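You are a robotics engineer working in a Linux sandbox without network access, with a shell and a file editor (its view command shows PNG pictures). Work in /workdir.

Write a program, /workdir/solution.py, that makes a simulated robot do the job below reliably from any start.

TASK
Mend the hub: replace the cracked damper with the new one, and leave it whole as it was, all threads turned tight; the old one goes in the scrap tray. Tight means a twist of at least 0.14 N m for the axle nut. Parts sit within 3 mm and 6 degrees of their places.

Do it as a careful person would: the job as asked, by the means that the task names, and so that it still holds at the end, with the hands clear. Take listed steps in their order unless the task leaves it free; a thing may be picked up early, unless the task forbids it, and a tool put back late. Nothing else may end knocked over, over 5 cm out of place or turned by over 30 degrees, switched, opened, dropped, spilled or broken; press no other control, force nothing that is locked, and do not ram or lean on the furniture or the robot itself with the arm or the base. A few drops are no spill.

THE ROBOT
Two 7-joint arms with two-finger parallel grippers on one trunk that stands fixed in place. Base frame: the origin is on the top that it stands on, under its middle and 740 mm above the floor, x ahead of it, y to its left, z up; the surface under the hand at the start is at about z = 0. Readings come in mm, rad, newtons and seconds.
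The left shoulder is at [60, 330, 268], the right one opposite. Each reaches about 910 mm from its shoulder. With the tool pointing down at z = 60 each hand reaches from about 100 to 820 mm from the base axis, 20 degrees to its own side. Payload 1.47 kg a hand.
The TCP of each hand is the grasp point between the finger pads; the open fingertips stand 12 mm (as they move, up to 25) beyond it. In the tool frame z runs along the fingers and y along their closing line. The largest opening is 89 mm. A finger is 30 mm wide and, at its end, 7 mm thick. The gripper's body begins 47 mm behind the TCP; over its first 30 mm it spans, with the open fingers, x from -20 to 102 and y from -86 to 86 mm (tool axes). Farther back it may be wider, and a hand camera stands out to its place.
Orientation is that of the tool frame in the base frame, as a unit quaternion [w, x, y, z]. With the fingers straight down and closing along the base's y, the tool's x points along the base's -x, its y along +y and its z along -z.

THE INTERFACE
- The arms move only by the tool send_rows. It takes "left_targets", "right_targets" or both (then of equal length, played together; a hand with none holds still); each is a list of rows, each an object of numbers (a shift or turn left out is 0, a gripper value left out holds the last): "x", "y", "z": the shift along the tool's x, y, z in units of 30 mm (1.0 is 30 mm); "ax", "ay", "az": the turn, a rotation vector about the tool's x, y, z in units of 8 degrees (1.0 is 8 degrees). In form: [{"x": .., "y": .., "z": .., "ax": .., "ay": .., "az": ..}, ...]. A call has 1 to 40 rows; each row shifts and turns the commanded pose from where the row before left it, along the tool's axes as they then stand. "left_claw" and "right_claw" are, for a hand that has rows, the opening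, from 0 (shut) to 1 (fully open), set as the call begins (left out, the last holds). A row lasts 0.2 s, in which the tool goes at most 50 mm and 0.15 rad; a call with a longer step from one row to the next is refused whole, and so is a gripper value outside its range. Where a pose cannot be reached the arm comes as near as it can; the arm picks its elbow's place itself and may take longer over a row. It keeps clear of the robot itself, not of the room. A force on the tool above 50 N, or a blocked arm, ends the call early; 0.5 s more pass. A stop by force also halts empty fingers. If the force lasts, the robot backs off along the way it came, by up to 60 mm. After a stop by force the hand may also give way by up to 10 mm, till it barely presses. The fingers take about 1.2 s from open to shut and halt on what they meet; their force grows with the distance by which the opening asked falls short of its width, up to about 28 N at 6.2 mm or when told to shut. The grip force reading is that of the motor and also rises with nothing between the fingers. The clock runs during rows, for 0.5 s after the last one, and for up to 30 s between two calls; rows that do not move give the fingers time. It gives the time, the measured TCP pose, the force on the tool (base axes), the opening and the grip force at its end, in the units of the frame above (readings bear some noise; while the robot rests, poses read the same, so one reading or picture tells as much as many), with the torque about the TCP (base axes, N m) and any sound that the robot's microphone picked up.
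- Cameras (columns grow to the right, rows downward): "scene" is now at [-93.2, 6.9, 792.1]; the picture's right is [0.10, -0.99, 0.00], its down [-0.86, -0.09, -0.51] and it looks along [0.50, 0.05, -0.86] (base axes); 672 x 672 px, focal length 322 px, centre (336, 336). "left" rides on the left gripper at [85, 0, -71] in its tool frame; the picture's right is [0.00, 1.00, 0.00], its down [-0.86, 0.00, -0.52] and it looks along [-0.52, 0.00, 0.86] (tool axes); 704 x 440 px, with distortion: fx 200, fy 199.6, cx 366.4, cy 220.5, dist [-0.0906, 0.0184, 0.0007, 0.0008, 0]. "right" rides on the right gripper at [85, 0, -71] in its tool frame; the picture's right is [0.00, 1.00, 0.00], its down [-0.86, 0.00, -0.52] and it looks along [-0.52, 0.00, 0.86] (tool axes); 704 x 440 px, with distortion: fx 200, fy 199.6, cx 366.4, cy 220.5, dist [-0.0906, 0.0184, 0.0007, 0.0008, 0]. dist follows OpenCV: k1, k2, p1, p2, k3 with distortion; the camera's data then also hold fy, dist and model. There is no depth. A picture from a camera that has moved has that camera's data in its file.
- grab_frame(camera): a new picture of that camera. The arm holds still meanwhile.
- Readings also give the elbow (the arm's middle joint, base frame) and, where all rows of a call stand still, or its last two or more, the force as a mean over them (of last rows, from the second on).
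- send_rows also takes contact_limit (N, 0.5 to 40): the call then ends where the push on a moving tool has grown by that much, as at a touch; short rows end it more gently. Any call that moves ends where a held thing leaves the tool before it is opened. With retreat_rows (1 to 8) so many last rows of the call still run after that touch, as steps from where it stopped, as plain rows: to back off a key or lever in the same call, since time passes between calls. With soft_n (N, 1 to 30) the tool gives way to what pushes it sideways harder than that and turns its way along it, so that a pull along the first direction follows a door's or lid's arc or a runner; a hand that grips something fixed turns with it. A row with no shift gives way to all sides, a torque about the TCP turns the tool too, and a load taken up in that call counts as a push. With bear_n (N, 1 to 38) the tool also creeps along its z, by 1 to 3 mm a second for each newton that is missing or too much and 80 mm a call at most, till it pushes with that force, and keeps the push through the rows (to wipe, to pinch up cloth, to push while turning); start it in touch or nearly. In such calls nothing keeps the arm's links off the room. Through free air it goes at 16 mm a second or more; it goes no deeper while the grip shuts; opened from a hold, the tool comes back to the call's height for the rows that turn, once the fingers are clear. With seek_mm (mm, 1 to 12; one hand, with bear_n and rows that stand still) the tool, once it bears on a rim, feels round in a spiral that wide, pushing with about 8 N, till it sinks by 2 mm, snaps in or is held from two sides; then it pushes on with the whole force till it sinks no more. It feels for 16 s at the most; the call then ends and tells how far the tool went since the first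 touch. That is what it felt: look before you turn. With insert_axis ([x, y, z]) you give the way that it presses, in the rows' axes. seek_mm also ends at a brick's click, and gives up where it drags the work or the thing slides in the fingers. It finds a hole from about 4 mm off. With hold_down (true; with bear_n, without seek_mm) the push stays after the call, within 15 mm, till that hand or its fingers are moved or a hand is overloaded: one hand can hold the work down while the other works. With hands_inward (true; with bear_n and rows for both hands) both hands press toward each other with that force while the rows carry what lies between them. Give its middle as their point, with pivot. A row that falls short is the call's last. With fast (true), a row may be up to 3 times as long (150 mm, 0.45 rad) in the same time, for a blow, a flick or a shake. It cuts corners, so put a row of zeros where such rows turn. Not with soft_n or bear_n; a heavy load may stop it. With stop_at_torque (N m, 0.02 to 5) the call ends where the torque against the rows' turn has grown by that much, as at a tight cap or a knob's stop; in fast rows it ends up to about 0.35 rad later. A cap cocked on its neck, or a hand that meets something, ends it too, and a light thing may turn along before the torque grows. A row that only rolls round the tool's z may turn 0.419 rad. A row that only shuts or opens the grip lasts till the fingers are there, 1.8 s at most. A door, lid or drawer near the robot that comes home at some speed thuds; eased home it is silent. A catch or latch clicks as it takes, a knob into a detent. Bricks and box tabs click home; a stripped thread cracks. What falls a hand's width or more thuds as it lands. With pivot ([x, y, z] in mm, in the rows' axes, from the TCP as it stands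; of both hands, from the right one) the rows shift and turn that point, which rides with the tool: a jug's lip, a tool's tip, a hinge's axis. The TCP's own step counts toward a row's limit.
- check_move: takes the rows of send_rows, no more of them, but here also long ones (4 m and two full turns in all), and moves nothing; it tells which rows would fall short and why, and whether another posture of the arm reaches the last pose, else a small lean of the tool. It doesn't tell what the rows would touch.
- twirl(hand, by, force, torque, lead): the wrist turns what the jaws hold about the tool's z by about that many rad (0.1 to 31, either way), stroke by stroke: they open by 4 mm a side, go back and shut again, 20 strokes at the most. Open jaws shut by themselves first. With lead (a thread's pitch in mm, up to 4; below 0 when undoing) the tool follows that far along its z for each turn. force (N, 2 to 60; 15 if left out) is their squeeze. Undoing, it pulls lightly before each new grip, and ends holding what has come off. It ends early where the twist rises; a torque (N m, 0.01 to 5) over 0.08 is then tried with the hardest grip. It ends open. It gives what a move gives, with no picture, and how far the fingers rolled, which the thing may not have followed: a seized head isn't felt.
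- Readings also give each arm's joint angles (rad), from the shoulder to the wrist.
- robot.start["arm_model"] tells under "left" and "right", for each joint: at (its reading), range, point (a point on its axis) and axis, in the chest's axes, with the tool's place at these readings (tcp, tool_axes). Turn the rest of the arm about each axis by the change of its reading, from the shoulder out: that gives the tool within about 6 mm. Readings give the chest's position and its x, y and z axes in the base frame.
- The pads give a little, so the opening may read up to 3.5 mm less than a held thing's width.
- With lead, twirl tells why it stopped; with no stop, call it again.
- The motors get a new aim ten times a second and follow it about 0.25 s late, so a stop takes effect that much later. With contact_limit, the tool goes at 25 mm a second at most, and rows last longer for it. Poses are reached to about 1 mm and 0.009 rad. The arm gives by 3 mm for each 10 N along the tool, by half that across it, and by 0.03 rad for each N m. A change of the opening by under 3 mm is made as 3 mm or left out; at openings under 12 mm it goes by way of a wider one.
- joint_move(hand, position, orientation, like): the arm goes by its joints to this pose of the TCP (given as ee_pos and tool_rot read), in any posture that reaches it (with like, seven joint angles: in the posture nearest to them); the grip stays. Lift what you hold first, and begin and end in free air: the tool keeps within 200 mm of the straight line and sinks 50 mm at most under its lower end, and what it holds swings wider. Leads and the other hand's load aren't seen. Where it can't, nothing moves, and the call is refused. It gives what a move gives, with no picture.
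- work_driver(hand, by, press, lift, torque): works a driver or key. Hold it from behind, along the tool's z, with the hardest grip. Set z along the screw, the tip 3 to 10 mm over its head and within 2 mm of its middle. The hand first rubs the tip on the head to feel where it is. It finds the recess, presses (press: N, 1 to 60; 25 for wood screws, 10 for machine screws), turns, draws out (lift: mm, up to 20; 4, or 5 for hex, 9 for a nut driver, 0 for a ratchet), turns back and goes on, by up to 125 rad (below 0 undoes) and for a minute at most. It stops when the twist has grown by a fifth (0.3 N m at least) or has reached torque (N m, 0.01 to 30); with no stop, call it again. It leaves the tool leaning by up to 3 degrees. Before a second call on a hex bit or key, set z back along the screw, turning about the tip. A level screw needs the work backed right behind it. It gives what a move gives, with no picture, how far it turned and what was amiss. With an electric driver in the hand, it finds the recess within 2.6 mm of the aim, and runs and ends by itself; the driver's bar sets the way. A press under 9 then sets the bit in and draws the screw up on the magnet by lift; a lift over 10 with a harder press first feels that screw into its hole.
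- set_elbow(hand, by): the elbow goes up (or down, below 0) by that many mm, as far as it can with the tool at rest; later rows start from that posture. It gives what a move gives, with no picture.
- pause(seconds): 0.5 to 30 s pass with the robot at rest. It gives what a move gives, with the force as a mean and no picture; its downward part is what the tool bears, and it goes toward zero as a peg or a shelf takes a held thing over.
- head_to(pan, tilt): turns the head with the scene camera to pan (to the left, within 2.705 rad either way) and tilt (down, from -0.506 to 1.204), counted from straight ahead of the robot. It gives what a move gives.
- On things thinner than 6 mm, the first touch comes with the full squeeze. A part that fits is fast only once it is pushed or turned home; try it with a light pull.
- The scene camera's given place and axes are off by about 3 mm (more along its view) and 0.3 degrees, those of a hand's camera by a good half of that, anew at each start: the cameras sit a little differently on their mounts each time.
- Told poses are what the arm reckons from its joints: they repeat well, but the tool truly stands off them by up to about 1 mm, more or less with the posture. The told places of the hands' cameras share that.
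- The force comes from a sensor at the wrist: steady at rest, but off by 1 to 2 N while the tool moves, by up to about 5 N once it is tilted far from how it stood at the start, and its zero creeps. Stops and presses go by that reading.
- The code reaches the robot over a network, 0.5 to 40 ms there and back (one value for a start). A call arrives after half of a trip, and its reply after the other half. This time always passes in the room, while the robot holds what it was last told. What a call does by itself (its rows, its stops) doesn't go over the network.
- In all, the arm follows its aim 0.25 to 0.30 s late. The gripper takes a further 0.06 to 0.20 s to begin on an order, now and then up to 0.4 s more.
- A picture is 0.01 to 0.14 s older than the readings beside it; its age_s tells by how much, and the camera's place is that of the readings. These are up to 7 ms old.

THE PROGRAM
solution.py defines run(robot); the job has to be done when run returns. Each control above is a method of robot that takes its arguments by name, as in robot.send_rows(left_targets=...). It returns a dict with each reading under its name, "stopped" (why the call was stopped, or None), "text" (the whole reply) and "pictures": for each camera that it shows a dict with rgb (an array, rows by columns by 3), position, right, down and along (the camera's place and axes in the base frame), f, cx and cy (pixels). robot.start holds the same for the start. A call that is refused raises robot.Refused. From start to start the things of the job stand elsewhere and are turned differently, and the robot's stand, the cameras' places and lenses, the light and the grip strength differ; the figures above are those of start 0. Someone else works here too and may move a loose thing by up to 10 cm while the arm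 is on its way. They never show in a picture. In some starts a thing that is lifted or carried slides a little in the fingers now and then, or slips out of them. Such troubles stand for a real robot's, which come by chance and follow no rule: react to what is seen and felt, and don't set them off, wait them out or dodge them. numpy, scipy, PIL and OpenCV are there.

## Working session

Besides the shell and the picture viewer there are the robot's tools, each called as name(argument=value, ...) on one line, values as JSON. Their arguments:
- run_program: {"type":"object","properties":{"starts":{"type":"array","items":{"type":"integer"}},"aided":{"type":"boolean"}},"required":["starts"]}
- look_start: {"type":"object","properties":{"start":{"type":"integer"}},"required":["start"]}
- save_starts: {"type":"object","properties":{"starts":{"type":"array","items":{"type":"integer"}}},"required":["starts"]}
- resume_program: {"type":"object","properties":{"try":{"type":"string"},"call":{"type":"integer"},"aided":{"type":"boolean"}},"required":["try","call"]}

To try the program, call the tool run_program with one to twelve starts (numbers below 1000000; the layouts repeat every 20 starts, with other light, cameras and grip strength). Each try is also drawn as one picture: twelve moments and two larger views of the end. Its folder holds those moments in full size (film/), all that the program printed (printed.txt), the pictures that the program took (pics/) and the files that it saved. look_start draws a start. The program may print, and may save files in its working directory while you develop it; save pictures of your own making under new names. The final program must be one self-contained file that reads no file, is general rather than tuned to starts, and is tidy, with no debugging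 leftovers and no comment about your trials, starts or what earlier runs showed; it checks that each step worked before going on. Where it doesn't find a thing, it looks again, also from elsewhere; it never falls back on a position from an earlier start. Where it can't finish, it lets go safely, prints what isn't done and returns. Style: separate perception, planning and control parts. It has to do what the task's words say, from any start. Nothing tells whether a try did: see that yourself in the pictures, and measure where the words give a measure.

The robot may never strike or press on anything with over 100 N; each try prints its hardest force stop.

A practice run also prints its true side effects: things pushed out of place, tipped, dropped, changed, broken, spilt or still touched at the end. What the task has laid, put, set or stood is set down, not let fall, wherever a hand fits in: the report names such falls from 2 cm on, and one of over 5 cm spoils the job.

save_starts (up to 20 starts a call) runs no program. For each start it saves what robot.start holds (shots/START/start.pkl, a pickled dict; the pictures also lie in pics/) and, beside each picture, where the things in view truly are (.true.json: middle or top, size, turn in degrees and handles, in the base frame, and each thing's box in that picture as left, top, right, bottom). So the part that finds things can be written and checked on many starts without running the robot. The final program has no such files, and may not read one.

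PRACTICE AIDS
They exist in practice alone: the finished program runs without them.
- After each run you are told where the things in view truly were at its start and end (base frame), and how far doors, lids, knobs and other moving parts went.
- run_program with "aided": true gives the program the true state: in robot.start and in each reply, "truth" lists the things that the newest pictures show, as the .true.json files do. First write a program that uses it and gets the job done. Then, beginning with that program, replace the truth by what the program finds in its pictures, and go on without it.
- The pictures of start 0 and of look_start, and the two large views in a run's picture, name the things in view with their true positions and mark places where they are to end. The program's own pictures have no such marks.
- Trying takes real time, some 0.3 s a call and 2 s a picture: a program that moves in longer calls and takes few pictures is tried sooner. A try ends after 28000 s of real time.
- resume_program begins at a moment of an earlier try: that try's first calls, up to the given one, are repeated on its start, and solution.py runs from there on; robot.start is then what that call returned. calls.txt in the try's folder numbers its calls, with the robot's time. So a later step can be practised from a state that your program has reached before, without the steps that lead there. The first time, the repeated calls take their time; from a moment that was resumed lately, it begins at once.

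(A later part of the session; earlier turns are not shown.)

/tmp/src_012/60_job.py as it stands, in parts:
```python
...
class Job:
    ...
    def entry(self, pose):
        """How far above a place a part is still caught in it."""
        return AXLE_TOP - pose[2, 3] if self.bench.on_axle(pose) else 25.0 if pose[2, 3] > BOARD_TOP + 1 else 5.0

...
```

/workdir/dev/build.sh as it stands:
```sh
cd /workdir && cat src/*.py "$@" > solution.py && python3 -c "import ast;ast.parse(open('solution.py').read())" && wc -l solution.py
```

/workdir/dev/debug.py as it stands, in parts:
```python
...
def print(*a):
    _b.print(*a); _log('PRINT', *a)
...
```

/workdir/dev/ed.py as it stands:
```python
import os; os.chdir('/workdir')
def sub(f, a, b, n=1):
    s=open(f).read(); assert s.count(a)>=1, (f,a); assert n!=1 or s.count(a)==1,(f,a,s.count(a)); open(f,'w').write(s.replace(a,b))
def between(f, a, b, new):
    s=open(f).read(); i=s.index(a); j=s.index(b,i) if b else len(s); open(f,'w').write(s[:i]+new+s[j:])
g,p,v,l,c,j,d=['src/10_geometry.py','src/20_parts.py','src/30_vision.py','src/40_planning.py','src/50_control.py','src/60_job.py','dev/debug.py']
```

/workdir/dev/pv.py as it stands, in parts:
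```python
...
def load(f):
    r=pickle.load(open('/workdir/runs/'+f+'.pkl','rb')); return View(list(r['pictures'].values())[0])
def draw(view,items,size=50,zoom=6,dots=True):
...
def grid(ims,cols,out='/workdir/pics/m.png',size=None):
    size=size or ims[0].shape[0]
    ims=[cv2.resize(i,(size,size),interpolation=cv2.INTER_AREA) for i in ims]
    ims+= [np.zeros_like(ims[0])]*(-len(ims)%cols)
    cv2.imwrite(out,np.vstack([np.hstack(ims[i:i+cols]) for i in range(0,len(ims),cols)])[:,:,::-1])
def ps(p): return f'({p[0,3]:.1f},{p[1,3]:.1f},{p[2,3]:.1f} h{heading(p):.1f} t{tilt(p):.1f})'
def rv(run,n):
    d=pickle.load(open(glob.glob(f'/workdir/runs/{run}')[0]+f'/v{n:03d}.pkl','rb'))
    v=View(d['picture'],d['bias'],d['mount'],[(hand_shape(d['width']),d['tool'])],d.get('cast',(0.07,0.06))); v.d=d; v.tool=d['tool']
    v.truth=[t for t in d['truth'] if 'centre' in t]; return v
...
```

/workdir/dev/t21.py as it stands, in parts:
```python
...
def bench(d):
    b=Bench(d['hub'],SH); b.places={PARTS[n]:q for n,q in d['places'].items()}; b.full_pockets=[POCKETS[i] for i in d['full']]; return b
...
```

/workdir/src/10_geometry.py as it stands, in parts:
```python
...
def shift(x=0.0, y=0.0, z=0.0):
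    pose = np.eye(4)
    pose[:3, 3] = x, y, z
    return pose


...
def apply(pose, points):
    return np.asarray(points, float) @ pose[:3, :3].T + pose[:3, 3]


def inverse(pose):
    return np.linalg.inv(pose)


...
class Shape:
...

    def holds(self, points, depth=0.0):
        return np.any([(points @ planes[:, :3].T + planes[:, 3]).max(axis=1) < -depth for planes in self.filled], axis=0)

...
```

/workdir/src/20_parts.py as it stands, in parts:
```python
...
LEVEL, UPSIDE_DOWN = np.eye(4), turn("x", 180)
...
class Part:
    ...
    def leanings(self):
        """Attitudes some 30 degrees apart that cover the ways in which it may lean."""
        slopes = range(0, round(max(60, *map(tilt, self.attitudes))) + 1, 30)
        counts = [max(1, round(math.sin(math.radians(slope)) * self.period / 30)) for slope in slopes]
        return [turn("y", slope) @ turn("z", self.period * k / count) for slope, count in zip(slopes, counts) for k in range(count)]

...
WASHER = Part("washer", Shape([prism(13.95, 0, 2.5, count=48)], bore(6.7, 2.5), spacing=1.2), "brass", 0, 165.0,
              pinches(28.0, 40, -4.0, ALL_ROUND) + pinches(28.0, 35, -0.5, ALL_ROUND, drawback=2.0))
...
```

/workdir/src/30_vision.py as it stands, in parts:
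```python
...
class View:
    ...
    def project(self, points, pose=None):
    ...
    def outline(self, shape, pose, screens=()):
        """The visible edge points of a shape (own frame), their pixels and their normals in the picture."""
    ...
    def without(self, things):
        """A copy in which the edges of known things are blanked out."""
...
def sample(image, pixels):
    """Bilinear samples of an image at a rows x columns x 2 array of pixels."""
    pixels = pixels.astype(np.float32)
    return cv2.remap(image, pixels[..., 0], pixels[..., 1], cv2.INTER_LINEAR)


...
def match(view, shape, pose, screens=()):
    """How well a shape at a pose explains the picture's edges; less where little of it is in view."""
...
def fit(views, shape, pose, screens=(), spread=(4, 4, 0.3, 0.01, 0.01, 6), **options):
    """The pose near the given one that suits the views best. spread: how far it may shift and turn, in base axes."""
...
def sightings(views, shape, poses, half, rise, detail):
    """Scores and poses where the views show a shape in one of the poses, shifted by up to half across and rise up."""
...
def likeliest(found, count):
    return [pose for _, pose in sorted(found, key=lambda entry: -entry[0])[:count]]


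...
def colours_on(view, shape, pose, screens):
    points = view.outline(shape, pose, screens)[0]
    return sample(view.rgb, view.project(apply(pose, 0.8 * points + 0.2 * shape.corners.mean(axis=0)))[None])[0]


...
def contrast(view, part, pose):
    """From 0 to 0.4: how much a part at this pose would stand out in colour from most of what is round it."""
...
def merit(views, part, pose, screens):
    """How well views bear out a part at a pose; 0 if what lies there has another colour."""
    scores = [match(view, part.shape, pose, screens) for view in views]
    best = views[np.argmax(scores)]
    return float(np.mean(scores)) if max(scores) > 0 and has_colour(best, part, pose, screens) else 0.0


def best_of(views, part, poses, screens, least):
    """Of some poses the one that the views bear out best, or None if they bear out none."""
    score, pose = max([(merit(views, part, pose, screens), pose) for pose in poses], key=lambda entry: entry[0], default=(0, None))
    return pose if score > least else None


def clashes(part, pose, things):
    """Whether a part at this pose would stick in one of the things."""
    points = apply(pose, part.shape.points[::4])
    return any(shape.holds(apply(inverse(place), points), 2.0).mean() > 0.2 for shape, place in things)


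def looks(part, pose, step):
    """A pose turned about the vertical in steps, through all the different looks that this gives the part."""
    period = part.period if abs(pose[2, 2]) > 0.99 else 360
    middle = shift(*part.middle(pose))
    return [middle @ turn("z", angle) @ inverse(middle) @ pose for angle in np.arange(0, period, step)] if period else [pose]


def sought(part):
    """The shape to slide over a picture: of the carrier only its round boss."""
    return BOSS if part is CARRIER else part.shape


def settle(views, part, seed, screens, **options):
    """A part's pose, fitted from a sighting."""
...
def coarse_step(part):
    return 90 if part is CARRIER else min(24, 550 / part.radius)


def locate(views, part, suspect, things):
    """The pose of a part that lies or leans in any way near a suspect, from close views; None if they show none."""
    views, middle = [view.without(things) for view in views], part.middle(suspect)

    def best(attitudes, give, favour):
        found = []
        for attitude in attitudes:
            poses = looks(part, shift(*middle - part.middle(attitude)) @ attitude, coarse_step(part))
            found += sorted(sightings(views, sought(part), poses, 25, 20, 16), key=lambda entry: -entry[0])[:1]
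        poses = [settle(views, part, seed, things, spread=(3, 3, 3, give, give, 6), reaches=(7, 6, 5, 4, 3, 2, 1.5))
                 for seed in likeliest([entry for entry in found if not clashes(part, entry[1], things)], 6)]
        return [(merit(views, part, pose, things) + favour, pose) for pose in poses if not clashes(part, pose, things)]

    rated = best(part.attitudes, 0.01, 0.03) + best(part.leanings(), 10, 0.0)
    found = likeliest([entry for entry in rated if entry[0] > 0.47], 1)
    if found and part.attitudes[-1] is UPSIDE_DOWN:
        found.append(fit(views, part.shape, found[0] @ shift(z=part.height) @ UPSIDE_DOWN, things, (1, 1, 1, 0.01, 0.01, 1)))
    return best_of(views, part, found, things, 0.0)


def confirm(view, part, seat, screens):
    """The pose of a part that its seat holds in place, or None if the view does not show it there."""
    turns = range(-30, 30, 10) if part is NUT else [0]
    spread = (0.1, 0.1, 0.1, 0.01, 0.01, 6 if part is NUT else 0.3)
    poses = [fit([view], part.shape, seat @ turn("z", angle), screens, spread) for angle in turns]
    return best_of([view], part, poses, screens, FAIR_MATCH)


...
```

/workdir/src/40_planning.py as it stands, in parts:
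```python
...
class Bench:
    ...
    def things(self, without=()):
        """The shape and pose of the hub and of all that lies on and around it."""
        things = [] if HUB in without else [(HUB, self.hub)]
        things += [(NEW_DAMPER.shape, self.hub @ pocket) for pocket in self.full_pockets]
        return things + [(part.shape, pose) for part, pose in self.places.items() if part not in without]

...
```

View /workdir/pics/m.png

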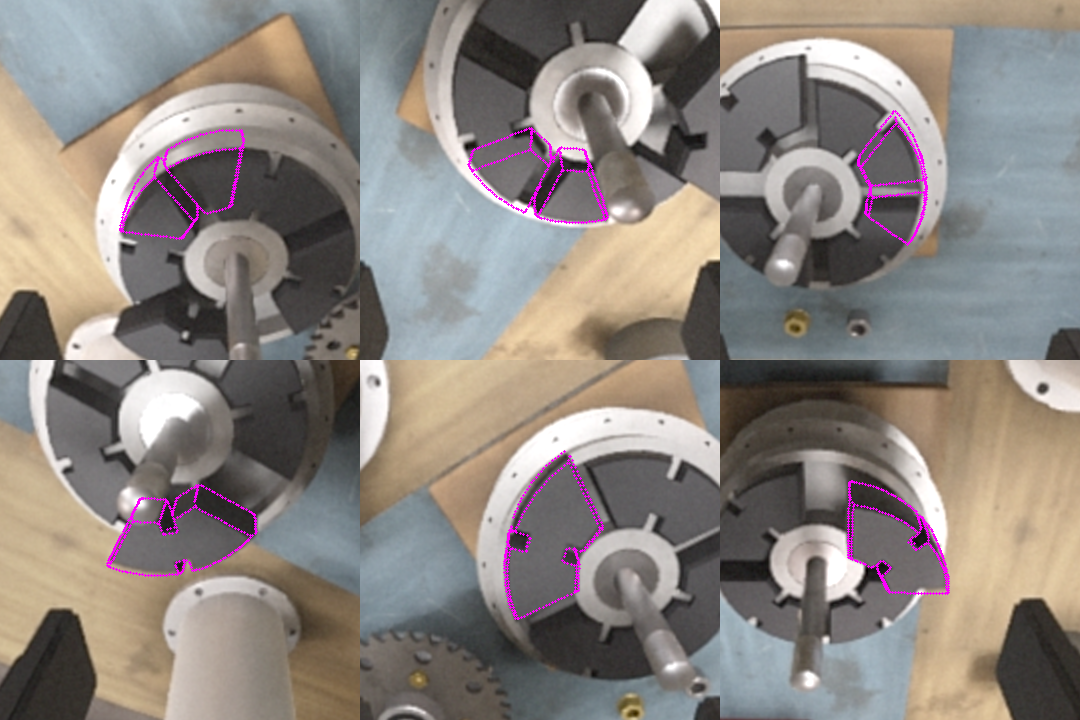

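```bash
cd /workdir; python3 - <<'EOF'
exec(open('/workdir/dev/ed.py').read())
sub(g,'''    def holds(self, points, depth=0.0):
''','''    def drawn_in(self, points):
        """Points of the surface, moved a little way into the body."""
        return 0.8 * points + 0.2 * self.corners.mean(axis=0)

    def holds(self, points, depth=0.0):
''')
sub(v,'''    points = view.outline(shape, pose, screens)[0]
    return sample(view.rgb, view.project(apply(pose, 0.8 * points + 0.2 * shape.corners.mean(axis=0)))[None])[0]
''','''    points = shape.drawn_in(view.outline(shape, pose, screens)[0])
    return sample(view.rgb, view.project(apply(pose, points))[None])[0]
''')
between(v,"def clashes(","def looks(",'''def clashes(part, pose, things):
    """Whether a part at this pose would stick in the bench or in the things on it."""
    points = apply(pose, part.shape.drawn_in(part.shape.points[::4]))
    inside = [shape.holds(apply(inverse(place), points), 2.0) for shape, place in things]
    return np.any([points[:, 2] < -2, *inside], axis=0).mean() > 0.2


''')
between(v,"def locate(","def confirm(",'''def locate(views, part, suspect, things):
    """The pose of a part that lies or leans in any way near a suspect, from close views; None if they show none."""
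    blanked, middle = [view.without(things) for view in views], part.middle(suspect)

    def rating(pose):
        return merit(views, part, pose, things) + min(0.08, 0.4 * np.mean([contrast(view, part, pose) for view in views]))

    def best(attitudes, give, favour):
        found = []
        for attitude in attitudes:
            poses = looks(part, shift(*middle - part.middle(attitude)) @ attitude, coarse_step(part))
            found += sorted(sightings(blanked, sought(part), poses, 25, 20, 16), key=lambda entry: -entry[0])[:1]
        poses = [settle(blanked, part, seed, things, spread=(3, 3, 3, give, give, 6), reaches=(7, 6, 5, 4, 3, 2, 1.5))
                 for seed in likeliest([entry for entry in found if not clashes(part, entry[1], things)], 6)]
        return [(rating(pose) + favour, pose) for pose in poses if not clashes(part, pose, things)]

    rated = best(part.attitudes, 0.01, 0.03) + best(part.leanings(), 10, 0.0)
    found = likeliest([entry for entry in rated if entry[0] > 0.52], 1)
    if found and part.attitudes[-1] is UPSIDE_DOWN:
        found.append(fit(views, part.shape, found[0] @ shift(z=part.height) @ UPSIDE_DOWN, things, (1, 1, 1, 0.01, 0.01, 1)))
    return best_of(views, part, found, things, 0.0)


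''')
EOF
(time python3 dev/t21.py '0[12][0-9]_*/loc*.pkl' 99) > /tmp/t21.out 2>&1; cat /tmp/t21.out | cut -c1-200
```

```text
BAD 9_15 v112 axle nut true [446.0, -191.0, 19.0] t0 near True -> None
BAD 3_24 v92 new dampe true [192.0, -226.0, 117.0] t5 near False -> [ 103. -133.   25.] t114 e 158.6 m 0.75
BAD 3_40 v112 new dampe true [273.0, -139.0, 120.0] t90 near True -> None
BAD 3_40 v116 new dampe true [273.0, -139.0, 120.0] t90 near False -> [ 340. -358.   33.] t160 e 245.0 m 0.51
BAD 3_43 v117 washer true [234.0, -205.0, 166.0] t0 near False -> [ 397. -250.   14.] t0 e 227.2 m 0.56
BAD 3_44 v119 new dampe true [361.0, -38.0, 24.0] t180 near True -> None
176 of 182 {'axle nu': np.float64(3.0), 'cracked': np.float64(12.5), 'washer': np.float64(0.8), 'collar': np.float64(0.9), 'new dam': np.float64(9.7), 'sprocke': np.float64(3.1)}

real	9m34.889s
user	18m46.601s
sys	0m2.841s
```

```bash
cd /workdir; python3 - <<'EOF'
import sys; sys.argv=['x']
exec(open('/workdir/dev/t21.py').read().split("if __name__")[0])
d=pickle.load(open('/workdir/runs/023_start43/loc117.pkl','rb')); b=bench(d['bench']); print({p.name:ps(q) for p,q in b.places.items()}, d['result'] is not None and ps(d['result']))
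vs=[rv('023_start43',n) for n in d['views']]; p=locate(vs,WASHER,d['suspect'],b.things()); th=b.things()
print(ps(p),[round(match(v,WASHER.shape,p,th),2) for v in vs],[round(match(v.without(th),WASHER.shape,p,th),2) for v in vs])
print([(t['name'],t['centre']) for t in vs[0].truth])
grid([draw(v,[(WASHER.shape,p)],size=50,zoom=3) for v in vs],3,size=300)
EOF
grep -n "washer" runs/023_start43/log.txt | tail -20 | cut -c1-200
```

```text
{'washer rest': '(281.8,-533.0,12.0 h-0.0 t0.0)', 'axle nut': '(395.9,-247.8,11.9 h-120.4 t0.0)', 'scrap tray': '(323.6,125.2,11.7 h0.4 t0.0)', 'cracked damper': '(325.0,125.6,16.1 h-89.6 t0.0)', 'new damper': '(207.0,-234.7,87.9 h-134.3 t0.0)', 'sprocket carrier': '(234.8,-206.1,92.0 h1.0 t0.0)', 'collar': '(234.8,-206.1,147.0 h0.8 t0.0)'} False
(396.9,-250.4,12.9 h-0.1 t0.0) [0.58, 0.58, 0.53] [0.32, 0.36, 0.17]
[('damper', [206.0, -234.0, 100.0]), ('damper', [205.0, -177.0, 100.0]), ('sprocket carrier', [234.0, -206.0, 119.0]), ('axle collar', [234.0, -205.0, 156.0]), ('axle washer', [234.0, -205.0, 166.0]), ('axle nut', [396.0, -249.0, 19.0]), ('cracked damper', [325.0, 125.0, 28.0]), ('hub board', [302.0, -205.0, 10.0]), ('wheel hub', [234.0, -205.0, 98.0]), ('hub leaflet', [580.0, -457.0, 133.0]), ('blue work t-shirt', [268.0, 343.0, 43.0]), ('scrap tray', [322.0, 125.0, 26.0])]
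111:[307] find washer near (283.3,-535.1,19.7 h-0.7 t0.0) 30 -> (283.4,-535.3,19.7 h-0.4 t0.0) m 0.95 tint [0.2  0.72] TRUE 283,-537,19/20 h-120 t0
117:[313] held washer exp (289.3,-533.2,60.9 h0.1 t0.1) -> (289.0,-533.0,60.9 h0.1 t0.1) m 0.72 TRUE 289,-535,60/62 h-120 t0
118:[313] find washer rest near (289.3,-533.3,12.0 h0.0 t0.0) 30 -> (281.7,-533.3,12.0 h-0.6 t0.0) m 0.77 tint [0.16 0.22] 
121:[315] held washer exp (281.8,-532.9,60.0 h-0.6 t0.0) -> (281.4,-533.0,60.0 h-0.6 t0.0) m 0.73 TRUE 281,-535,59/61 h-121 t0
122:[315] find washer rest near (281.7,-533.3,12.0 h-0.6 t0.0) 30 -> (281.8,-533.0,12.0 h-0.0 t0.0) m 0.78 tint [0.17 0.23] 
128:[322] find washer near (281.8,-533.0,19.0 h-0.0 t0.0) 30 -> (281.3,-533.3,19.0 h0.2 t0.0) m 0.95 tint [0.18 0.71] TRUE 282,-535,19/20 h-120 t0
568:[1007] ===== refit the washer
573:[1011] find washer near (281.3,-533.3,19.0 h0.2 t0.0) 30 -> (281.8,-533.2,18.9 h0.1 t0.0) m 0.94 tint [0.17 0.67] TRUE 282,-535,19/20 h-120 t0
576:[1012] find washer near (281.8,-533.2,18.9 h0.1 t0.0) 30 -> (281.5,-533.6,19.0 h0.0 t0.0) m 0.94 tint [0.18 0.7 ] TRUE 282,-535,19/20 h-120 t0
581:[1021] FORCED DROP washer (233.7,-205.8,202.5 h30.7 t0.2)
583:[1023] PRINT Mishap: the washer slipped out of the fingers.
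588:[1030] ===== refit the washer
594:[1037] suspects washer 0 [] TRUE 234,-205,165/166 h-90 t0 1s
597:[1039] suspects washer 5 ['(395.6,-249.1,12.7 h-0.2 t2.7)'] TRUE 234,-205,165/166 h-90 t0 2s
604:[1058] locate washer None  TRUE 234,-205,165/166 h-90 t0 1s
612:[1075] locate washer (235.0,-205.0,165.3 h0.2 t0.0) mid [ 235.  -205.   166.5] up [0. 0. 1.] tilt 0 m 0.69 TRUE 234,-205,165/166 h-90 t0 1s
617:[1080] confirm washer near (235.2,-205.9,165.3 h0.2 t0.0) -> (235.1,-205.8,165.3 h0.2 t0.0) m 0.65 tint [0.17 0.67] TRUE 234,-205,165/166 h-90 t0
621:[1081] confirm washer near (235.1,-205.8,165.3 h0.2 t0.0) -> (235.0,-205.7,165.3 h0.2 t0.0) m 0.63 tint [0.17 0.67] TRUE 234,-205,165/166 h-90 t0
627:[1088] held washer exp (235.6,-205.9,200.5 h0.8 t0.0) -> (235.2,-205.2,200.5 h0.8 t0.0) m 0.73 TRUE 235,-206,200/201 h-89 t0
635:[1094] confirm washer near (235.1,-205.9,165.0 h0.8 t0.0) -> (235.1,-205.9,165.0 h0.8 t0.0) m 0.67 tint [0.17 0.68] TRUE 235,-206,165/166 h-89 t0
```

View /workdir/pics/m.png

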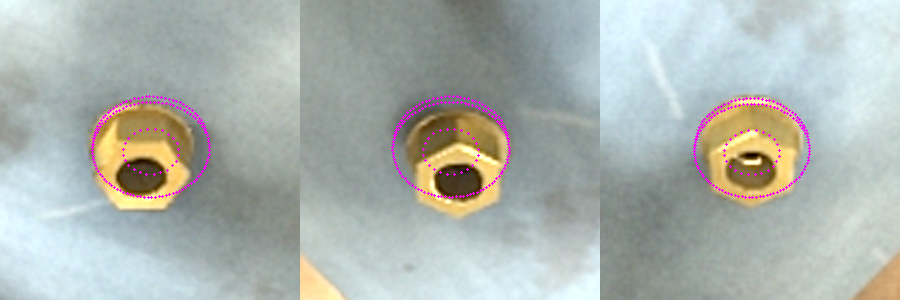

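```bash
cd /workdir; python3 - <<'EOF'
exec(open('/workdir/dev/ed.py').read())
sub(v,'''        return merit(views, part, pose, things) + min(0.08, 0.4 * np.mean([contrast(view, part, pose) for view in views]))
''','''        edges = min(merit(views, part, pose, things), merit(blanked, part, pose, things) + 0.1)
        return edges + min(0.08, 0.4 * np.mean([contrast(view, part, pose) for view in views]))
''')
EOF
sh dev/build.sh dev/debug.py
```

```text
1745 solution.py
```

run_program(starts=[46,47,48,49,50,51,52,53,54,55,56,57])

```text
start 46: the program ran to its end; ended at 696 s after 216 calls; force stops 0; side effects: none; picture: runs/026_start46/film.png
truly, at the start (base frame, mm): damper middle [205.0, 72.0, 24.0], turned 16.0 degrees; damper middle [262.0, -77.0, 100.0], turned 45.0 degrees; damper middle [206.0, -77.0, 100.0], turned 135.0 degrees; sprocket carrier middle [234.0, -105.0, 119.0], turned -90.0 degrees; axle collar middle [234.0, -105.0, 156.0], turned -90.0 degrees; axle washer middle [234.0, -105.0, 166.0], turned -90.0 degrees; axle nut middle [234.0, -105.0, 174.0], turned -90.0 degrees; cracked damper middle [206.0, -133.0, 100.0], turned -135.0 degrees; scrap tray top [322.0, 225.0, 16.0], turned -90.0 degrees; wheel hub middle [234.0, -105.0, 98.0], turned -90.0 degrees; hub board middle [302.0, -105.0, 10.0], turned -90.0 degrees; scrap tray middle [322.0, 225.0, 26.0], turned -90.0 degrees; hub leaflet middle [581.0, -439.0, 133.0], turned -89.0 degrees
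truly, at the end (base frame, mm): damper middle [206.0, -134.0, 100.0], turned -134.0 degrees; damper middle [263.0, -133.0, 100.0], turned -44.0 degrees; damper middle [262.0, -77.0, 100.0], turned 46.0 degrees; damper middle [206.0, -77.0, 100.0], turned 135.0 degrees; sprocket carrier middle [235.0, -105.0, 119.0], turned -89.0 degrees; axle collar middle [234.0, -105.0, 156.0], turned -93.0 degrees; axle washer middle [235.0, -105.0, 166.0], turned -120.0 degrees; axle nut middle [234.0, -105.0, 174.0], turned -81.0 degrees; cracked damper middle [322.0, 226.0, 28.0], turned -90.0 degrees; scrap tray top [322.0, 225.0, 16.0], turned -90.0 degrees; blue work t-shirt middle [268.0, 443.0, 43.0], its own corners (two of the hem, then the upper outer ends) [[384.0, 409.0, 2.0], [314.0, 551.0, 2.0], [264.0, 521.0, 9.0], [293.0, 401.0, 1.0]], the middle of its top edge [201.0, 547.0, 5.0], 12% lying open; hub leaflet middle [581.0, -439.0, 133.0], turned -89.0 degrees; scrap tray middle [322.0, 225.0, 26.0], turned -90.0 degrees; red bullet plug middle [102.0, 666.0, 6.0], turned -180.0 degrees

start 47: the program ran to its end; ended at 814 s after 266 calls; force stops 0; side effects: none; picture: runs/026_start47/film.png
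truly, at the start (base frame, mm): damper middle [266.0, 50.0, 24.0], turned 126.0 degrees; damper middle [206.0, -127.0, 100.0], turned 135.0 degrees; sprocket carrier middle [234.0, -155.0, 119.0], turned -90.0 degrees; axle collar middle [234.0, -155.0, 156.0], turned -90.0 degrees; axle washer middle [234.0, -155.0, 166.0], turned -90.0 degrees; axle nut middle [234.0, -155.0, 174.0], turned -90.0 degrees; scrap tray top [322.0, 175.0, 16.0], turned -90.0 degrees; wheel hub middle [234.0, -155.0, 98.0], turned -90.0 degrees; scrap tray middle [322.0, 175.0, 26.0], turned -90.0 degrees; hub board middle [302.0, -155.0, 10.0], turned -90.0 degrees
truly, at the end (base frame, mm): damper middle [263.0, -184.0, 100.0], turned -45.0 degrees; damper middle [262.0, -126.0, 100.0], turned 45.0 degrees; damper middle [205.0, -127.0, 100.0], turned 135.0 degrees; sprocket carrier middle [234.0, -155.0, 119.0], turned -89.0 degrees; axle collar middle [235.0, -155.0, 156.0], turned -67.0 degrees; axle washer middle [235.0, -155.0, 166.0], turned -90.0 degrees; axle nut middle [234.0, -155.0, 174.0], turned 157.0 degrees; cracked damper middle [324.0, 176.0, 28.0], turned -89.0 degrees; scrap tray top [322.0, 175.0, 16.0], turned -90.0 degrees; blue work t-shirt middle [268.0, 393.0, 43.0], its own corners (two of the hem, then the upper outer ends) [[384.0, 359.0, 2.0], [314.0, 501.0, 2.0], [264.0, 471.0, 9.0], [293.0, 351.0, 1.0]], the middle of its top edge [201.0, 497.0, 5.0], 12% lying open; hub leaflet middle [570.0, -457.0, 133.0], turned -91.0 degrees; red bullet plug middle [102.0, 616.0, 6.0], turned -180.0 degrees; scrap tray middle [322.0, 175.0, 26.0], turned -90.0 degrees; wheel hub middle [234.0, -155.0, 98.0], turned -90.0 degrees; hub board middle [302.0,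 -155.0, 10.0], turned -90.0 degrees
Mishap: the axle nut slipped out of the fingers.
Mishap: the sprocket carrier slipped out of the fingers.

start 48: the program ran to its end; ended at 877 s after 278 calls; force stops 0; side effects: none; picture: runs/026_start48/film.png
truly, at the start (base frame, mm): damper middle [321.0, 88.0, 24.0], turned 70.0 degrees; sprocket carrier middle [234.0, -105.0, 119.0], turned -90.0 degrees; axle collar middle [234.0, -105.0, 156.0], turned -90.0 degrees; axle washer middle [234.0, -105.0, 166.0], turned -90.0 degrees; axle nut middle [234.0, -105.0, 174.0], turned -90.0 degrees; scrap tray top [322.0, 225.0, 16.0], turned -90.0 degrees; wheel hub middle [234.0, -105.0, 98.0], turned -90.0 degrees; hub board middle [302.0, -105.0, 10.0], turned -90.0 degrees; hub leaflet middle [578.0, -419.0, 133.0], turned -94.0 degrees; scrap tray middle [322.0, 225.0, 26.0], turned -90.0 degrees
truly, at the end (base frame, mm): damper middle [263.0, -133.0, 100.0], turned -45.0 degrees; damper middle [263.0, -77.0, 100.0], turned 45.0 degrees; damper middle [206.0, -77.0, 100.0], turned 135.0 degrees; sprocket carrier middle [235.0, -105.0, 119.0], turned -89.0 degrees; axle collar middle [235.0, -105.0, 156.0], turned -130.0 degrees; axle washer middle [235.0, -104.0, 166.0], turned 74.0 degrees; axle nut middle [234.0, -105.0, 174.0], turned -18.0 degrees; cracked damper middle [327.0, 226.0, 28.0], turned -90.0 degrees; scrap tray top [322.0, 225.0, 16.0], turned -90.0 degrees; blue work t-shirt middle [268.0, 443.0, 43.0], its own corners (two of the hem, then the upper outer ends) [[384.0, 409.0, 2.0], [314.0, 551.0, 2.0], [264.0, 521.0, 9.0], [293.0, 401.0, 1.0]], the middle of its top edge [201.0, 547.0, 5.0], 12% lying open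; hub leaflet middle [578.0, -419.0, 133.0], turned -94.0 degrees; scrap tray middle [322.0, 225.0, 26.0], turned -90.0 degrees; red bullet plug middle [102.0, 666.0, 6.0], turned -180.0 degrees
Mishap: the new damper does not go into its place.

start 49: the program ran to its end; ended at 669 s after 207 calls; force stops 0; side effects: none; picture: runs/026_start49/film.png
truly, at the start (base frame, mm): damper middle [221.0, 16.0, 24.0], turned -79.0 degrees; sprocket carrier middle [234.0, -155.0, 119.0], turned -90.0 degrees; axle collar middle [234.0, -155.0, 156.0], turned -90.0 degrees; axle washer middle [234.0, -155.0, 166.0], turned -90.0 degrees; axle nut middle [234.0, -155.0, 174.0], turned -90.0 degrees; scrap tray top [322.0, 175.0, 16.0], turned -90.0 degrees; scrap tray middle [322.0, 175.0, 26.0], turned -90.0 degrees; wheel hub middle [234.0, -155.0, 98.0], turned -90.0 degrees; hub board middle [302.0, -155.0, 10.0], turned -90.0 degrees
truly, at the end (base frame, mm): damper middle [263.0, -184.0, 100.0], turned -45.0 degrees; damper middle [263.0, -126.0, 100.0], turned 46.0 degrees; damper middle [206.0, -127.0, 100.0], turned 135.0 degrees; sprocket carrier middle [235.0, -154.0, 119.0], turned -89.0 degrees; axle collar middle [235.0, -155.0, 156.0], turned -97.0 degrees; axle washer middle [235.0, -155.0, 166.0], turned -120.0 degrees; axle nut middle [234.0, -155.0, 174.0], turned -22.0 degrees; cracked damper middle [326.0, 175.0, 28.0], turned -90.0 degrees; scrap tray top [322.0, 175.0, 16.0], turned -90.0 degrees; blue work t-shirt middle [268.0, 393.0, 43.0], its own corners (two of the hem, then the upper outer ends) [[384.0, 359.0, 2.0], [314.0, 501.0, 2.0], [264.0, 471.0, 9.0], [293.0, 351.0, 1.0]], the middle of its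 top edge [201.0, 497.0, 5.0], 12% lying open; hub leaflet middle [589.0, -402.0, 133.0], turned -89.0 degrees; red bullet plug middle [102.0, 616.0, 6.0], turned -180.0 degrees; scrap tray middle [322.0, 175.0, 26.0], turned -90.0 degrees; wheel hub middle [234.0, -155.0, 98.0], turned -90.0 degrees; hub board middle [302.0, -155.0, 10.0], turned -90.0 degrees

start 50: the program ran to its end; ended at 1000 s after 339 calls; force stops 0; side effects: none; picture: runs/026_start50/film.png
truly, at the start (base frame, mm): damper middle [275.0, 111.0, 24.0], turned -131.0 degrees; sprocket carrier middle [234.0, -55.0, 119.0], turned -90.0 degrees; axle collar middle [234.0, -55.0, 156.0], turned -90.0 degrees; axle washer middle [234.0, -55.0, 166.0], turned -90.0 degrees; axle nut middle [234.0, -55.0, 174.0], turned -90.0 degrees; scrap tray top [322.0, 275.0, 16.0], turned -90.0 degrees; scrap tray middle [322.0, 275.0, 26.0], turned -90.0 degrees; wheel hub middle [234.0, -55.0, 98.0], turned -90.0 degrees; hub board middle [302.0, -55.0, 10.0], turned -90.0 degrees; blue work t-shirt middle [268.0, 493.0, 43.0], its own corners (two of the hem, then the upper outer ends) [[384.0, 459.0, 2.0], [314.0, 601.0, 2.0], [264.0, 571.0, 9.0], [293.0, 451.0, 1.0]], the middle of its top edge [201.0, 597.0, 5.0], 12% lying open; hub leaflet middle [591.0, -360.0, 133.0], turned -90.0 degrees
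truly, at the end (base frame, mm): damper middle [263.0, -83.0, 100.0], turned -44.0 degrees; damper middle [263.0, -27.0, 100.0], turned 45.0 degrees; damper middle [206.0, -27.0, 100.0], turned 135.0 degrees; sprocket carrier middle [235.0, -56.0, 119.0], turned -89.0 degrees; axle collar middle [235.0, -55.0, 156.0], turned -96.0 degrees; axle washer middle [234.0, -55.0, 166.0], turned -90.0 degrees; axle nut middle [234.0, -55.0, 174.0], turned -21.0 degrees; cracked damper middle [325.0, 275.0, 28.0], turned -90.0 degrees; scrap tray top [322.0, 275.0, 16.0], turned -90.0 degrees; blue work t-shirt middle [268.0, 493.0, 43.0], its own corners (two of the hem, then the upper outer ends) [[384.0, 459.0, 2.0], [314.0, 601.0, 2.0], [264.0, 571.0, 9.0], [293.0, 451.0, 1.0]], the middle of its top edge [201.0, 597.0, 5.0], 12% lying open; scrap tray middle [322.0, 275.0, 26.0], turned -90.0 degrees; hub leaflet middle [591.0, -360.0, 133.0], turned -90.0 degrees; green bullet plug middle [210.0, 746.0, 6.0], turned -180.0 degrees
Mishap: the new damper does not go into its place.
Mishap: the new damper does not go into its place.

start 51: the program ran to its end; ended at 725 s after 217 calls; force stops 0; side effects: none; picture: runs/026_start51/film.png
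truly, at the start (base frame, mm): damper middle [340.0, 15.0, 24.0], turned -80.0 degrees; damper middle [256.0, -127.0, 100.0], turned 135.0 degrees; sprocket carrier middle [284.0, -155.0, 119.0], turned -90.0 degrees; axle collar middle [284.0, -155.0, 156.0], turned -90.0 degrees; axle washer middle [284.0, -155.0, 166.0], turned -90.0 degrees; axle nut middle [284.0, -155.0, 174.0], turned -90.0 degrees; scrap tray top [372.0, 175.0, 16.0], turned -90.0 degrees; scrap tray middle [372.0, 175.0, 26.0], turned -90.0 degrees; wheel hub middle [284.0, -155.0, 98.0], turned -90.0 degrees; hub board middle [352.0, -155.0, 10.0], turned -90.0 degrees
truly, at the end (base frame, mm): damper middle [312.0, -126.0, 100.0], turned 46.0 degrees; damper middle [255.0, -127.0, 100.0], turned 135.0 degrees; sprocket carrier middle [283.0, -156.0, 119.0], turned -89.0 degrees; axle collar middle [284.0, -155.0, 156.0], turned -47.0 degrees; axle washer middle [284.0, -156.0, 166.0], turned -89.0 degrees; axle nut middle [284.0, -155.0, 174.0], turned 37.0 degrees; cracked damper middle [373.0, 178.0, 28.0], turned -90.0 degrees; scrap tray top [372.0, 175.0, 16.0], turned -90.0 degrees; blue work t-shirt middle [318.0, 393.0, 43.0], its own corners (two of the hem, then the upper outer ends) [[434.0, 359.0, 2.0], [364.0, 501.0, 2.0], [314.0, 471.0, 9.0], [343.0, 351.0, 1.0]], the middle of its top edge [251.0, 497.0, 5.0], 12% lying open; red bullet plug middle [152.0, 616.0, 6.0], turned -180.0 degrees; hub leaflet middle [639.0, -450.0, 133.0], turned -90.0 degrees; wheel hub middle [284.0, -155.0, 98.0], turned -90.0 degrees; scrap tray middle [372.0, 175.0, 26.0], turned -90.0 degrees; hub board middle [352.0, -155.0, 10.0], turned -90.0 degrees

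start 52: the program ran to its end; ended at 824 s after 271 calls; force stops 0; side effects: none; picture: runs/026_start52/film.png
truly, at the start (base frame, mm): damper middle [323.0, 34.0, 24.0], turned 98.0 degrees; sprocket carrier middle [234.0, -105.0, 119.0], turned -90.0 degrees; axle collar middle [234.0, -105.0, 156.0], turned -90.0 degrees; axle washer middle [234.0, -105.0, 166.0], turned -90.0 degrees; axle nut middle [234.0, -105.0, 174.0], turned -90.0 degrees; scrap tray top [250.0, 138.0, 16.0], turned 91.0 degrees; hub leaflet middle [583.0, -436.0, 133.0], turned -88.0 degrees; wheel hub middle [234.0, -105.0, 98.0], turned -90.0 degrees; hub board middle [302.0, -105.0, 10.0], turned -90.0 degrees; scrap tray middle [250.0, 138.0, 26.0], turned 91.0 degrees
truly, at the end (base frame, mm): damper middle [262.0, -134.0, 100.0], turned -45.0 degrees; sprocket carrier middle [234.0, -105.0, 119.0], turned -89.0 degrees; axle collar middle [235.0, -105.0, 156.0], turned -125.0 degrees; axle washer middle [234.0, -105.0, 166.0], turned 166.0 degrees; axle nut middle [234.0, -105.0, 174.0], turned -22.0 degrees; cracked damper middle [251.0, 138.0, 28.0], turned -89.0 degrees; scrap tray top [250.0, 138.0, 16.0], turned 91.0 degrees; blue work t-shirt middle [268.0, 443.0, 43.0], its own corners (two of the hem, then the upper outer ends) [[384.0, 409.0, 2.0], [314.0, 551.0, 2.0], [264.0, 521.0, 9.0], [293.0, 401.0, 1.0]], the middle of its top edge [201.0, 547.0, 5.0], 12% lying open; hub leaflet middle [583.0, -436.0, 133.0], turned -88.0 degrees; red bullet plug middle [102.0, 666.0, 6.0], turned -180.0 degrees
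Mishap: the axle nut slipped out of the fingers.
Mishap: the washer slipped out of the fingers.
Mishap: the axle nut slipped out of the fingers.

start 53: the program ran to its end; ended at 703 s after 216 calls; force stops 0; side effects: none; picture: runs/026_start53/film.png
truly, at the start (base frame, mm): damper middle [292.0, 67.0, 24.0], turned 124.0 degrees; sprocket carrier middle [284.0, -155.0, 119.0], turned -90.0 degrees; axle collar middle [284.0, -155.0, 156.0], turned -90.0 degrees; axle washer middle [284.0, -155.0, 166.0], turned -90.0 degrees; axle nut middle [284.0, -155.0, 174.0], turned -90.0 degrees; scrap tray top [372.0, 175.0, 16.0], turned -90.0 degrees; wheel hub middle [284.0, -155.0, 98.0], turned -90.0 degrees; hub board middle [352.0, -155.0, 10.0], turned -90.0 degrees; hub leaflet middle [617.0, -404.0, 133.0], turned -90.0 degrees; scrap tray middle [372.0, 175.0, 26.0], turned -90.0 degrees
truly, at the end (base frame, mm): damper middle [312.0, -127.0, 100.0], turned 45.0 degrees; damper middle [256.0, -127.0, 100.0], turned 135.0 degrees; sprocket carrier middle [285.0, -155.0, 119.0], turned -89.0 degrees; axle collar middle [285.0, -155.0, 156.0], turned -82.0 degrees; axle washer middle [283.0, -155.0, 166.0], turned -90.0 degrees; axle nut middle [284.0, -155.0, 174.0], turned 36.0 degrees; cracked damper middle [375.0, 179.0, 28.0], turned -90.0 degrees; scrap tray top [372.0, 175.0, 16.0], turned -90.0 degrees; blue work t-shirt middle [318.0, 393.0, 43.0], its own corners (two of the hem, then the upper outer ends) [[434.0, 359.0, 2.0], [364.0, 501.0, 2.0], [314.0, 471.0, 9.0], [343.0, 351.0, 1.0]], the middle of its top edge [251.0, 497.0, 5.0], 12% lying open; yellow bullet plug middle [224.0, 616.0, 6.0], turned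 -180.0 degrees; green bullet plug middle [260.0, 646.0, 6.0], turned -180.0 degrees; hub leaflet middle [617.0, -404.0, 133.0], turned -90.0 degrees; red bullet plug middle [152.0, 616.0, 6.0], turned -180.0 degrees; wheel hub middle [284.0, -155.0, 98.0], turned -90.0 degrees; scrap tray middle [372.0, 175.0, 26.0], turned -90.0 degrees; hub board middle [352.0, -155.0, 10.0], turned -90.0 degrees

start 54: the program ran to its end; ended at 888 s after 339 calls; force stops 0; side effects: hub damper is still touched; picture: runs/026_start54/film.png
truly, at the start (base frame, mm): damper middle [366.0, 28.0, 24.0], turned -7.0 degrees; sprocket carrier middle [284.0, -155.0, 119.0], turned -90.0 degrees; axle collar middle [284.0, -155.0, 156.0], turned -90.0 degrees; axle washer middle [284.0, -155.0, 166.0], turned -90.0 degrees; axle nut middle [284.0, -155.0, 174.0], turned -90.0 degrees; scrap tray top [372.0, 175.0, 16.0], turned -90.0 degrees; wheel hub middle [284.0, -155.0, 98.0], turned -90.0 degrees; scrap tray middle [372.0, 175.0, 26.0], turned -90.0 degrees; hub board middle [352.0, -155.0, 10.0], turned -90.0 degrees
truly, at the end (base frame, mm): damper middle [258.0, -181.0, 358.0], turned -135.0 degrees; damper middle [313.0, -183.0, 100.0], turned -45.0 degrees; damper middle [312.0, -127.0, 100.0], turned 45.0 degrees; damper middle [256.0, -127.0, 100.0], turned 135.0 degrees; sprocket carrier middle [339.0, -344.0, 40.0], turned -89.0 degrees; axle collar middle [443.0, -139.0, 21.0], turned -89.0 degrees; axle washer middle [332.0, -485.0, 20.0], turned -119.0 degrees; axle nut middle [445.0, -197.0, 19.0], turned 60.0 degrees; cracked damper middle [372.0, 178.0, 28.0], turned -91.0 degrees; scrap tray top [372.0, 175.0, 16.0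], turned -90.0 degrees; blue work t-shirt middle [318.0, 393.0, 43.0], its own corners (two of the hem, then the upper outer ends) [[434.0, 359.0, 2.0], [364.0, 501.0, 2.0], [314.0, 471.0, 9.0], [343.0, 351.0, 1.0]], the middle of its top edge [251.0, 497.0, 5.0], 12% lying open; wheel hub middle [284.0, -155.0, 98.0], turned -90.0 degrees; hub board middle [352.0, -155.0, 10.0], turned -90.0 degrees; scrap tray middle [372.0, 175.0, 26.0], turned -90.0 degrees
Mishap: the new damper does not go into its place.
Mishap: the new damper does not go into its place.
Mishap: the new damper does not go into its place.
Mishap: the robot refused a call: it found no way there; nothing moved.
Mishap: the robot refused a call: it found no way there; nothing moved.
Mishap: the robot refused a call: it found no way there; nothing moved.
Mishap: the robot refused a call: it found no way there; nothing moved.
Mishap: the robot refused a call: it found no way there; nothing moved.
Mishap: the robot refused a call: it found no way there; nothing moved.
Mishap: the robot refused a call: it found no way there; nothing moved.
Stopped: too many mishaps. Not done: fit the new damper; refit the sprocket carrier; refit the collar; refit the washer; refit and tighten the axle nut; check that the cracked damper is still in the tray; take the hands away.
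Mishap: the robot refused a call: it found no way there; nothing moved.
Mishap: the robot refused a call: it found no way there; nothing moved.
Mishap: the robot refused a call: it found no way there; nothing moved.

start 55: the program ran to its end; ended at 943 s after 317 calls; force stops 0; side effects: none; picture: runs/026_start55/film.png
truly, at the start (base frame, mm): damper middle [259.0, 14.0, 24.0], turned -117.0 degrees; sprocket carrier middle [284.0, -155.0, 119.0], turned -90.0 degrees; axle collar middle [284.0, -155.0, 156.0], turned -90.0 degrees; axle washer middle [284.0, -155.0, 166.0], turned -90.0 degrees; axle nut middle [284.0, -155.0, 174.0], turned -90.0 degrees; scrap tray top [372.0, 175.0, 16.0], turned -90.0 degrees; wheel hub middle [284.0, -155.0, 98.0], turned -90.0 degrees; hub board middle [352.0, -155.0, 10.0], turned -90.0 degrees; hub leaflet middle [623.0, -413.0, 133.0], turned -91.0 degrees; scrap tray middle [372.0, 175.0, 26.0], turned -90.0 degrees
truly, at the end (base frame, mm): damper middle [312.0, -126.0, 100.0], turned 45.0 degrees; damper middle [255.0, -126.0, 100.0], turned 136.0 degrees; sprocket carrier middle [285.0, -155.0, 119.0], turned -89.0 degrees; axle collar middle [285.0, -155.0, 156.0], turned -81.0 degrees; axle washer middle [284.0, -155.0, 166.0], turned -119.0 degrees; axle nut middle [284.0, -155.0, 174.0], turned 38.0 degrees; cracked damper middle [374.0, 178.0, 28.0], turned -90.0 degrees; scrap tray top [372.0, 175.0, 16.0], turned -90.0 degrees; blue work t-shirt middle [318.0, 393.0, 43.0], its own corners (two of the hem, then the upper outer ends) [[434.0, 359.0, 2.0], [364.0, 501.0, 2.0], [314.0, 471.0, 9.0], [343.0, 351.0, 1.0]], the middle of its top edge [251.0, 497.0,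 5.0], 12% lying open; red bullet plug middle [152.0, 616.0, 6.0], turned -180.0 degrees; hub leaflet middle [623.0, -413.0, 133.0], turned -91.0 degrees; wheel hub middle [284.0, -155.0, 98.0], turned -90.0 degrees; scrap tray middle [372.0, 175.0, 26.0], turned -90.0 degrees; hub board middle [352.0, -155.0, 10.0], turned -90.0 degrees
Mishap: the new damper does not go into its place.
Mishap: the new damper does not go into its place.

start 56: the program ran to its end; ended at 688 s after 218 calls; force stops 0; side effects: none; picture: runs/026_start56/film.png
truly, at the start (base frame, mm): damper middle [344.0, -28.0, 24.0], turned -136.0 degrees; damper middle [312.0, -177.0, 100.0], turned 45.0 degrees; damper middle [256.0, -177.0, 100.0], turned 135.0 degrees; sprocket carrier middle [284.0, -205.0, 119.0], turned -90.0 degrees; axle collar middle [284.0, -205.0, 156.0], turned -90.0 degrees; axle washer middle [284.0, -205.0, 166.0], turned -90.0 degrees; axle nut middle [284.0, -205.0, 174.0], turned -90.0 degrees; cracked damper middle [256.0, -233.0, 100.0], turned -135.0 degrees; scrap tray top [372.0, 125.0, 16.0], turned -90.0 degrees; wheel hub middle [284.0, -205.0, 98.0], turned -90.0 degrees; hub board middle [352.0, -205.0, 10.0], turned -90.0 degrees; scrap tray middle [372.0, 125.0, 26.0], turned -90.0 degrees; hub leaflet middle [630.0, -529.0, 133.0], turned -86.0 degrees
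truly, at the end (base frame, mm): damper middle [255.0, -234.0, 100.0], turned -135.0 degrees; damper middle [312.0, -177.0, 100.0], turned 45.0 degrees; damper middle [256.0, -177.0, 100.0], turned 135.0 degrees; sprocket carrier middle [285.0, -206.0, 119.0], turned -89.0 degrees; axle collar middle [285.0, -205.0, 156.0], turned -84.0 degrees; axle washer middle [285.0, -205.0, 166.0], turned -89.0 degrees; axle nut middle [284.0, -205.0, 174.0], turned 158.0 degrees; cracked damper middle [371.0, 128.0, 28.0], turned -90.0 degrees; scrap tray top [372.0, 125.0, 16.0], turned -90.0 degrees; blue work t-shirt middle [318.0, 343.0, 43.0], its own corners (two of the hem, then the upper outer ends) [[435.0, 309.0, 2.0], [364.0, 451.0, 2.0], [314.0, 421.0, 9.0], [343.0, 301.0, 1.0]], the middle of its top edge [251.0, 447.0, 5.0], 12% lying open; red bullet plug middle [152.0, 566.0, 6.0], turned -180.0 degrees; wheel hub middle [284.0, -205.0, 98.0], turned -90.0 degrees; hub leaflet middle [630.0, -529.0, 133.0], turned -86.0 degrees; hub board middle [352.0, -205.0, 10.0], turned -90.0 degrees

start 57: the program ran to its end; ended at 931 s after 277 calls; force stops 0; side effects: none; picture: runs/026_start57/film.png
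truly, at the start (base frame, mm): damper middle [306.0, 41.0, 24.0], turned -3.0 degrees; sprocket carrier middle [284.0, -155.0, 119.0], turned -90.0 degrees; axle collar middle [284.0, -155.0, 156.0], turned -90.0 degrees; axle washer middle [284.0, -155.0, 166.0], turned -90.0 degrees; axle nut middle [284.0, -155.0, 174.0], turned -90.0 degrees; scrap tray top [372.0, 175.0, 16.0], turned -90.0 degrees; wheel hub middle [284.0, -155.0, 98.0], turned -90.0 degrees; scrap tray middle [372.0, 175.0, 26.0], turned -90.0 degrees; hub board middle [352.0, -155.0, 10.0], turned -90.0 degrees
truly, at the end (base frame, mm): damper middle [312.0, -127.0, 100.0], turned 45.0 degrees; damper middle [256.0, -127.0, 100.0], turned 135.0 degrees; sprocket carrier middle [285.0, -156.0, 119.0], turned -89.0 degrees; axle collar middle [285.0, -155.0, 156.0], turned -53.0 degrees; axle washer middle [285.0, -155.0, 166.0], turned -120.0 degrees; axle nut middle [284.0, -155.0, 174.0], turned -142.0 degrees; cracked damper middle [375.0, 177.0, 28.0], turned -91.0 degrees; scrap tray top [372.0, 175.0, 16.0], turned -90.0 degrees; blue work t-shirt middle [318.0, 393.0, 43.0], its own corners (two of the hem, then the upper outer ends) [[434.0, 359.0, 2.0], [364.0, 501.0, 2.0], [314.0, 471.0, 9.0], [343.0, 351.0, 1.0]], the middle of its top edge [251.0, 497.0, 5.0], 12% lying open; hub leaflet middle [621.0, -483.0, 133.0], turned -88.0 degrees; red bullet plug middle [152.0, 616.0, 6.0], turned -180.0 degrees; wheel hub middle [284.0, -155.0, 98.0], turned -90.0 degrees; scrap tray middle [372.0, 175.0, 26.0], turned -90.0 degrees; hub board middle [352.0, -155.0, 10.0], turned -90.0 degrees
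Mishap: the new damper slipped out of the fingers.
Mishap: the sprocket carrier slipped out of the fingers.
```

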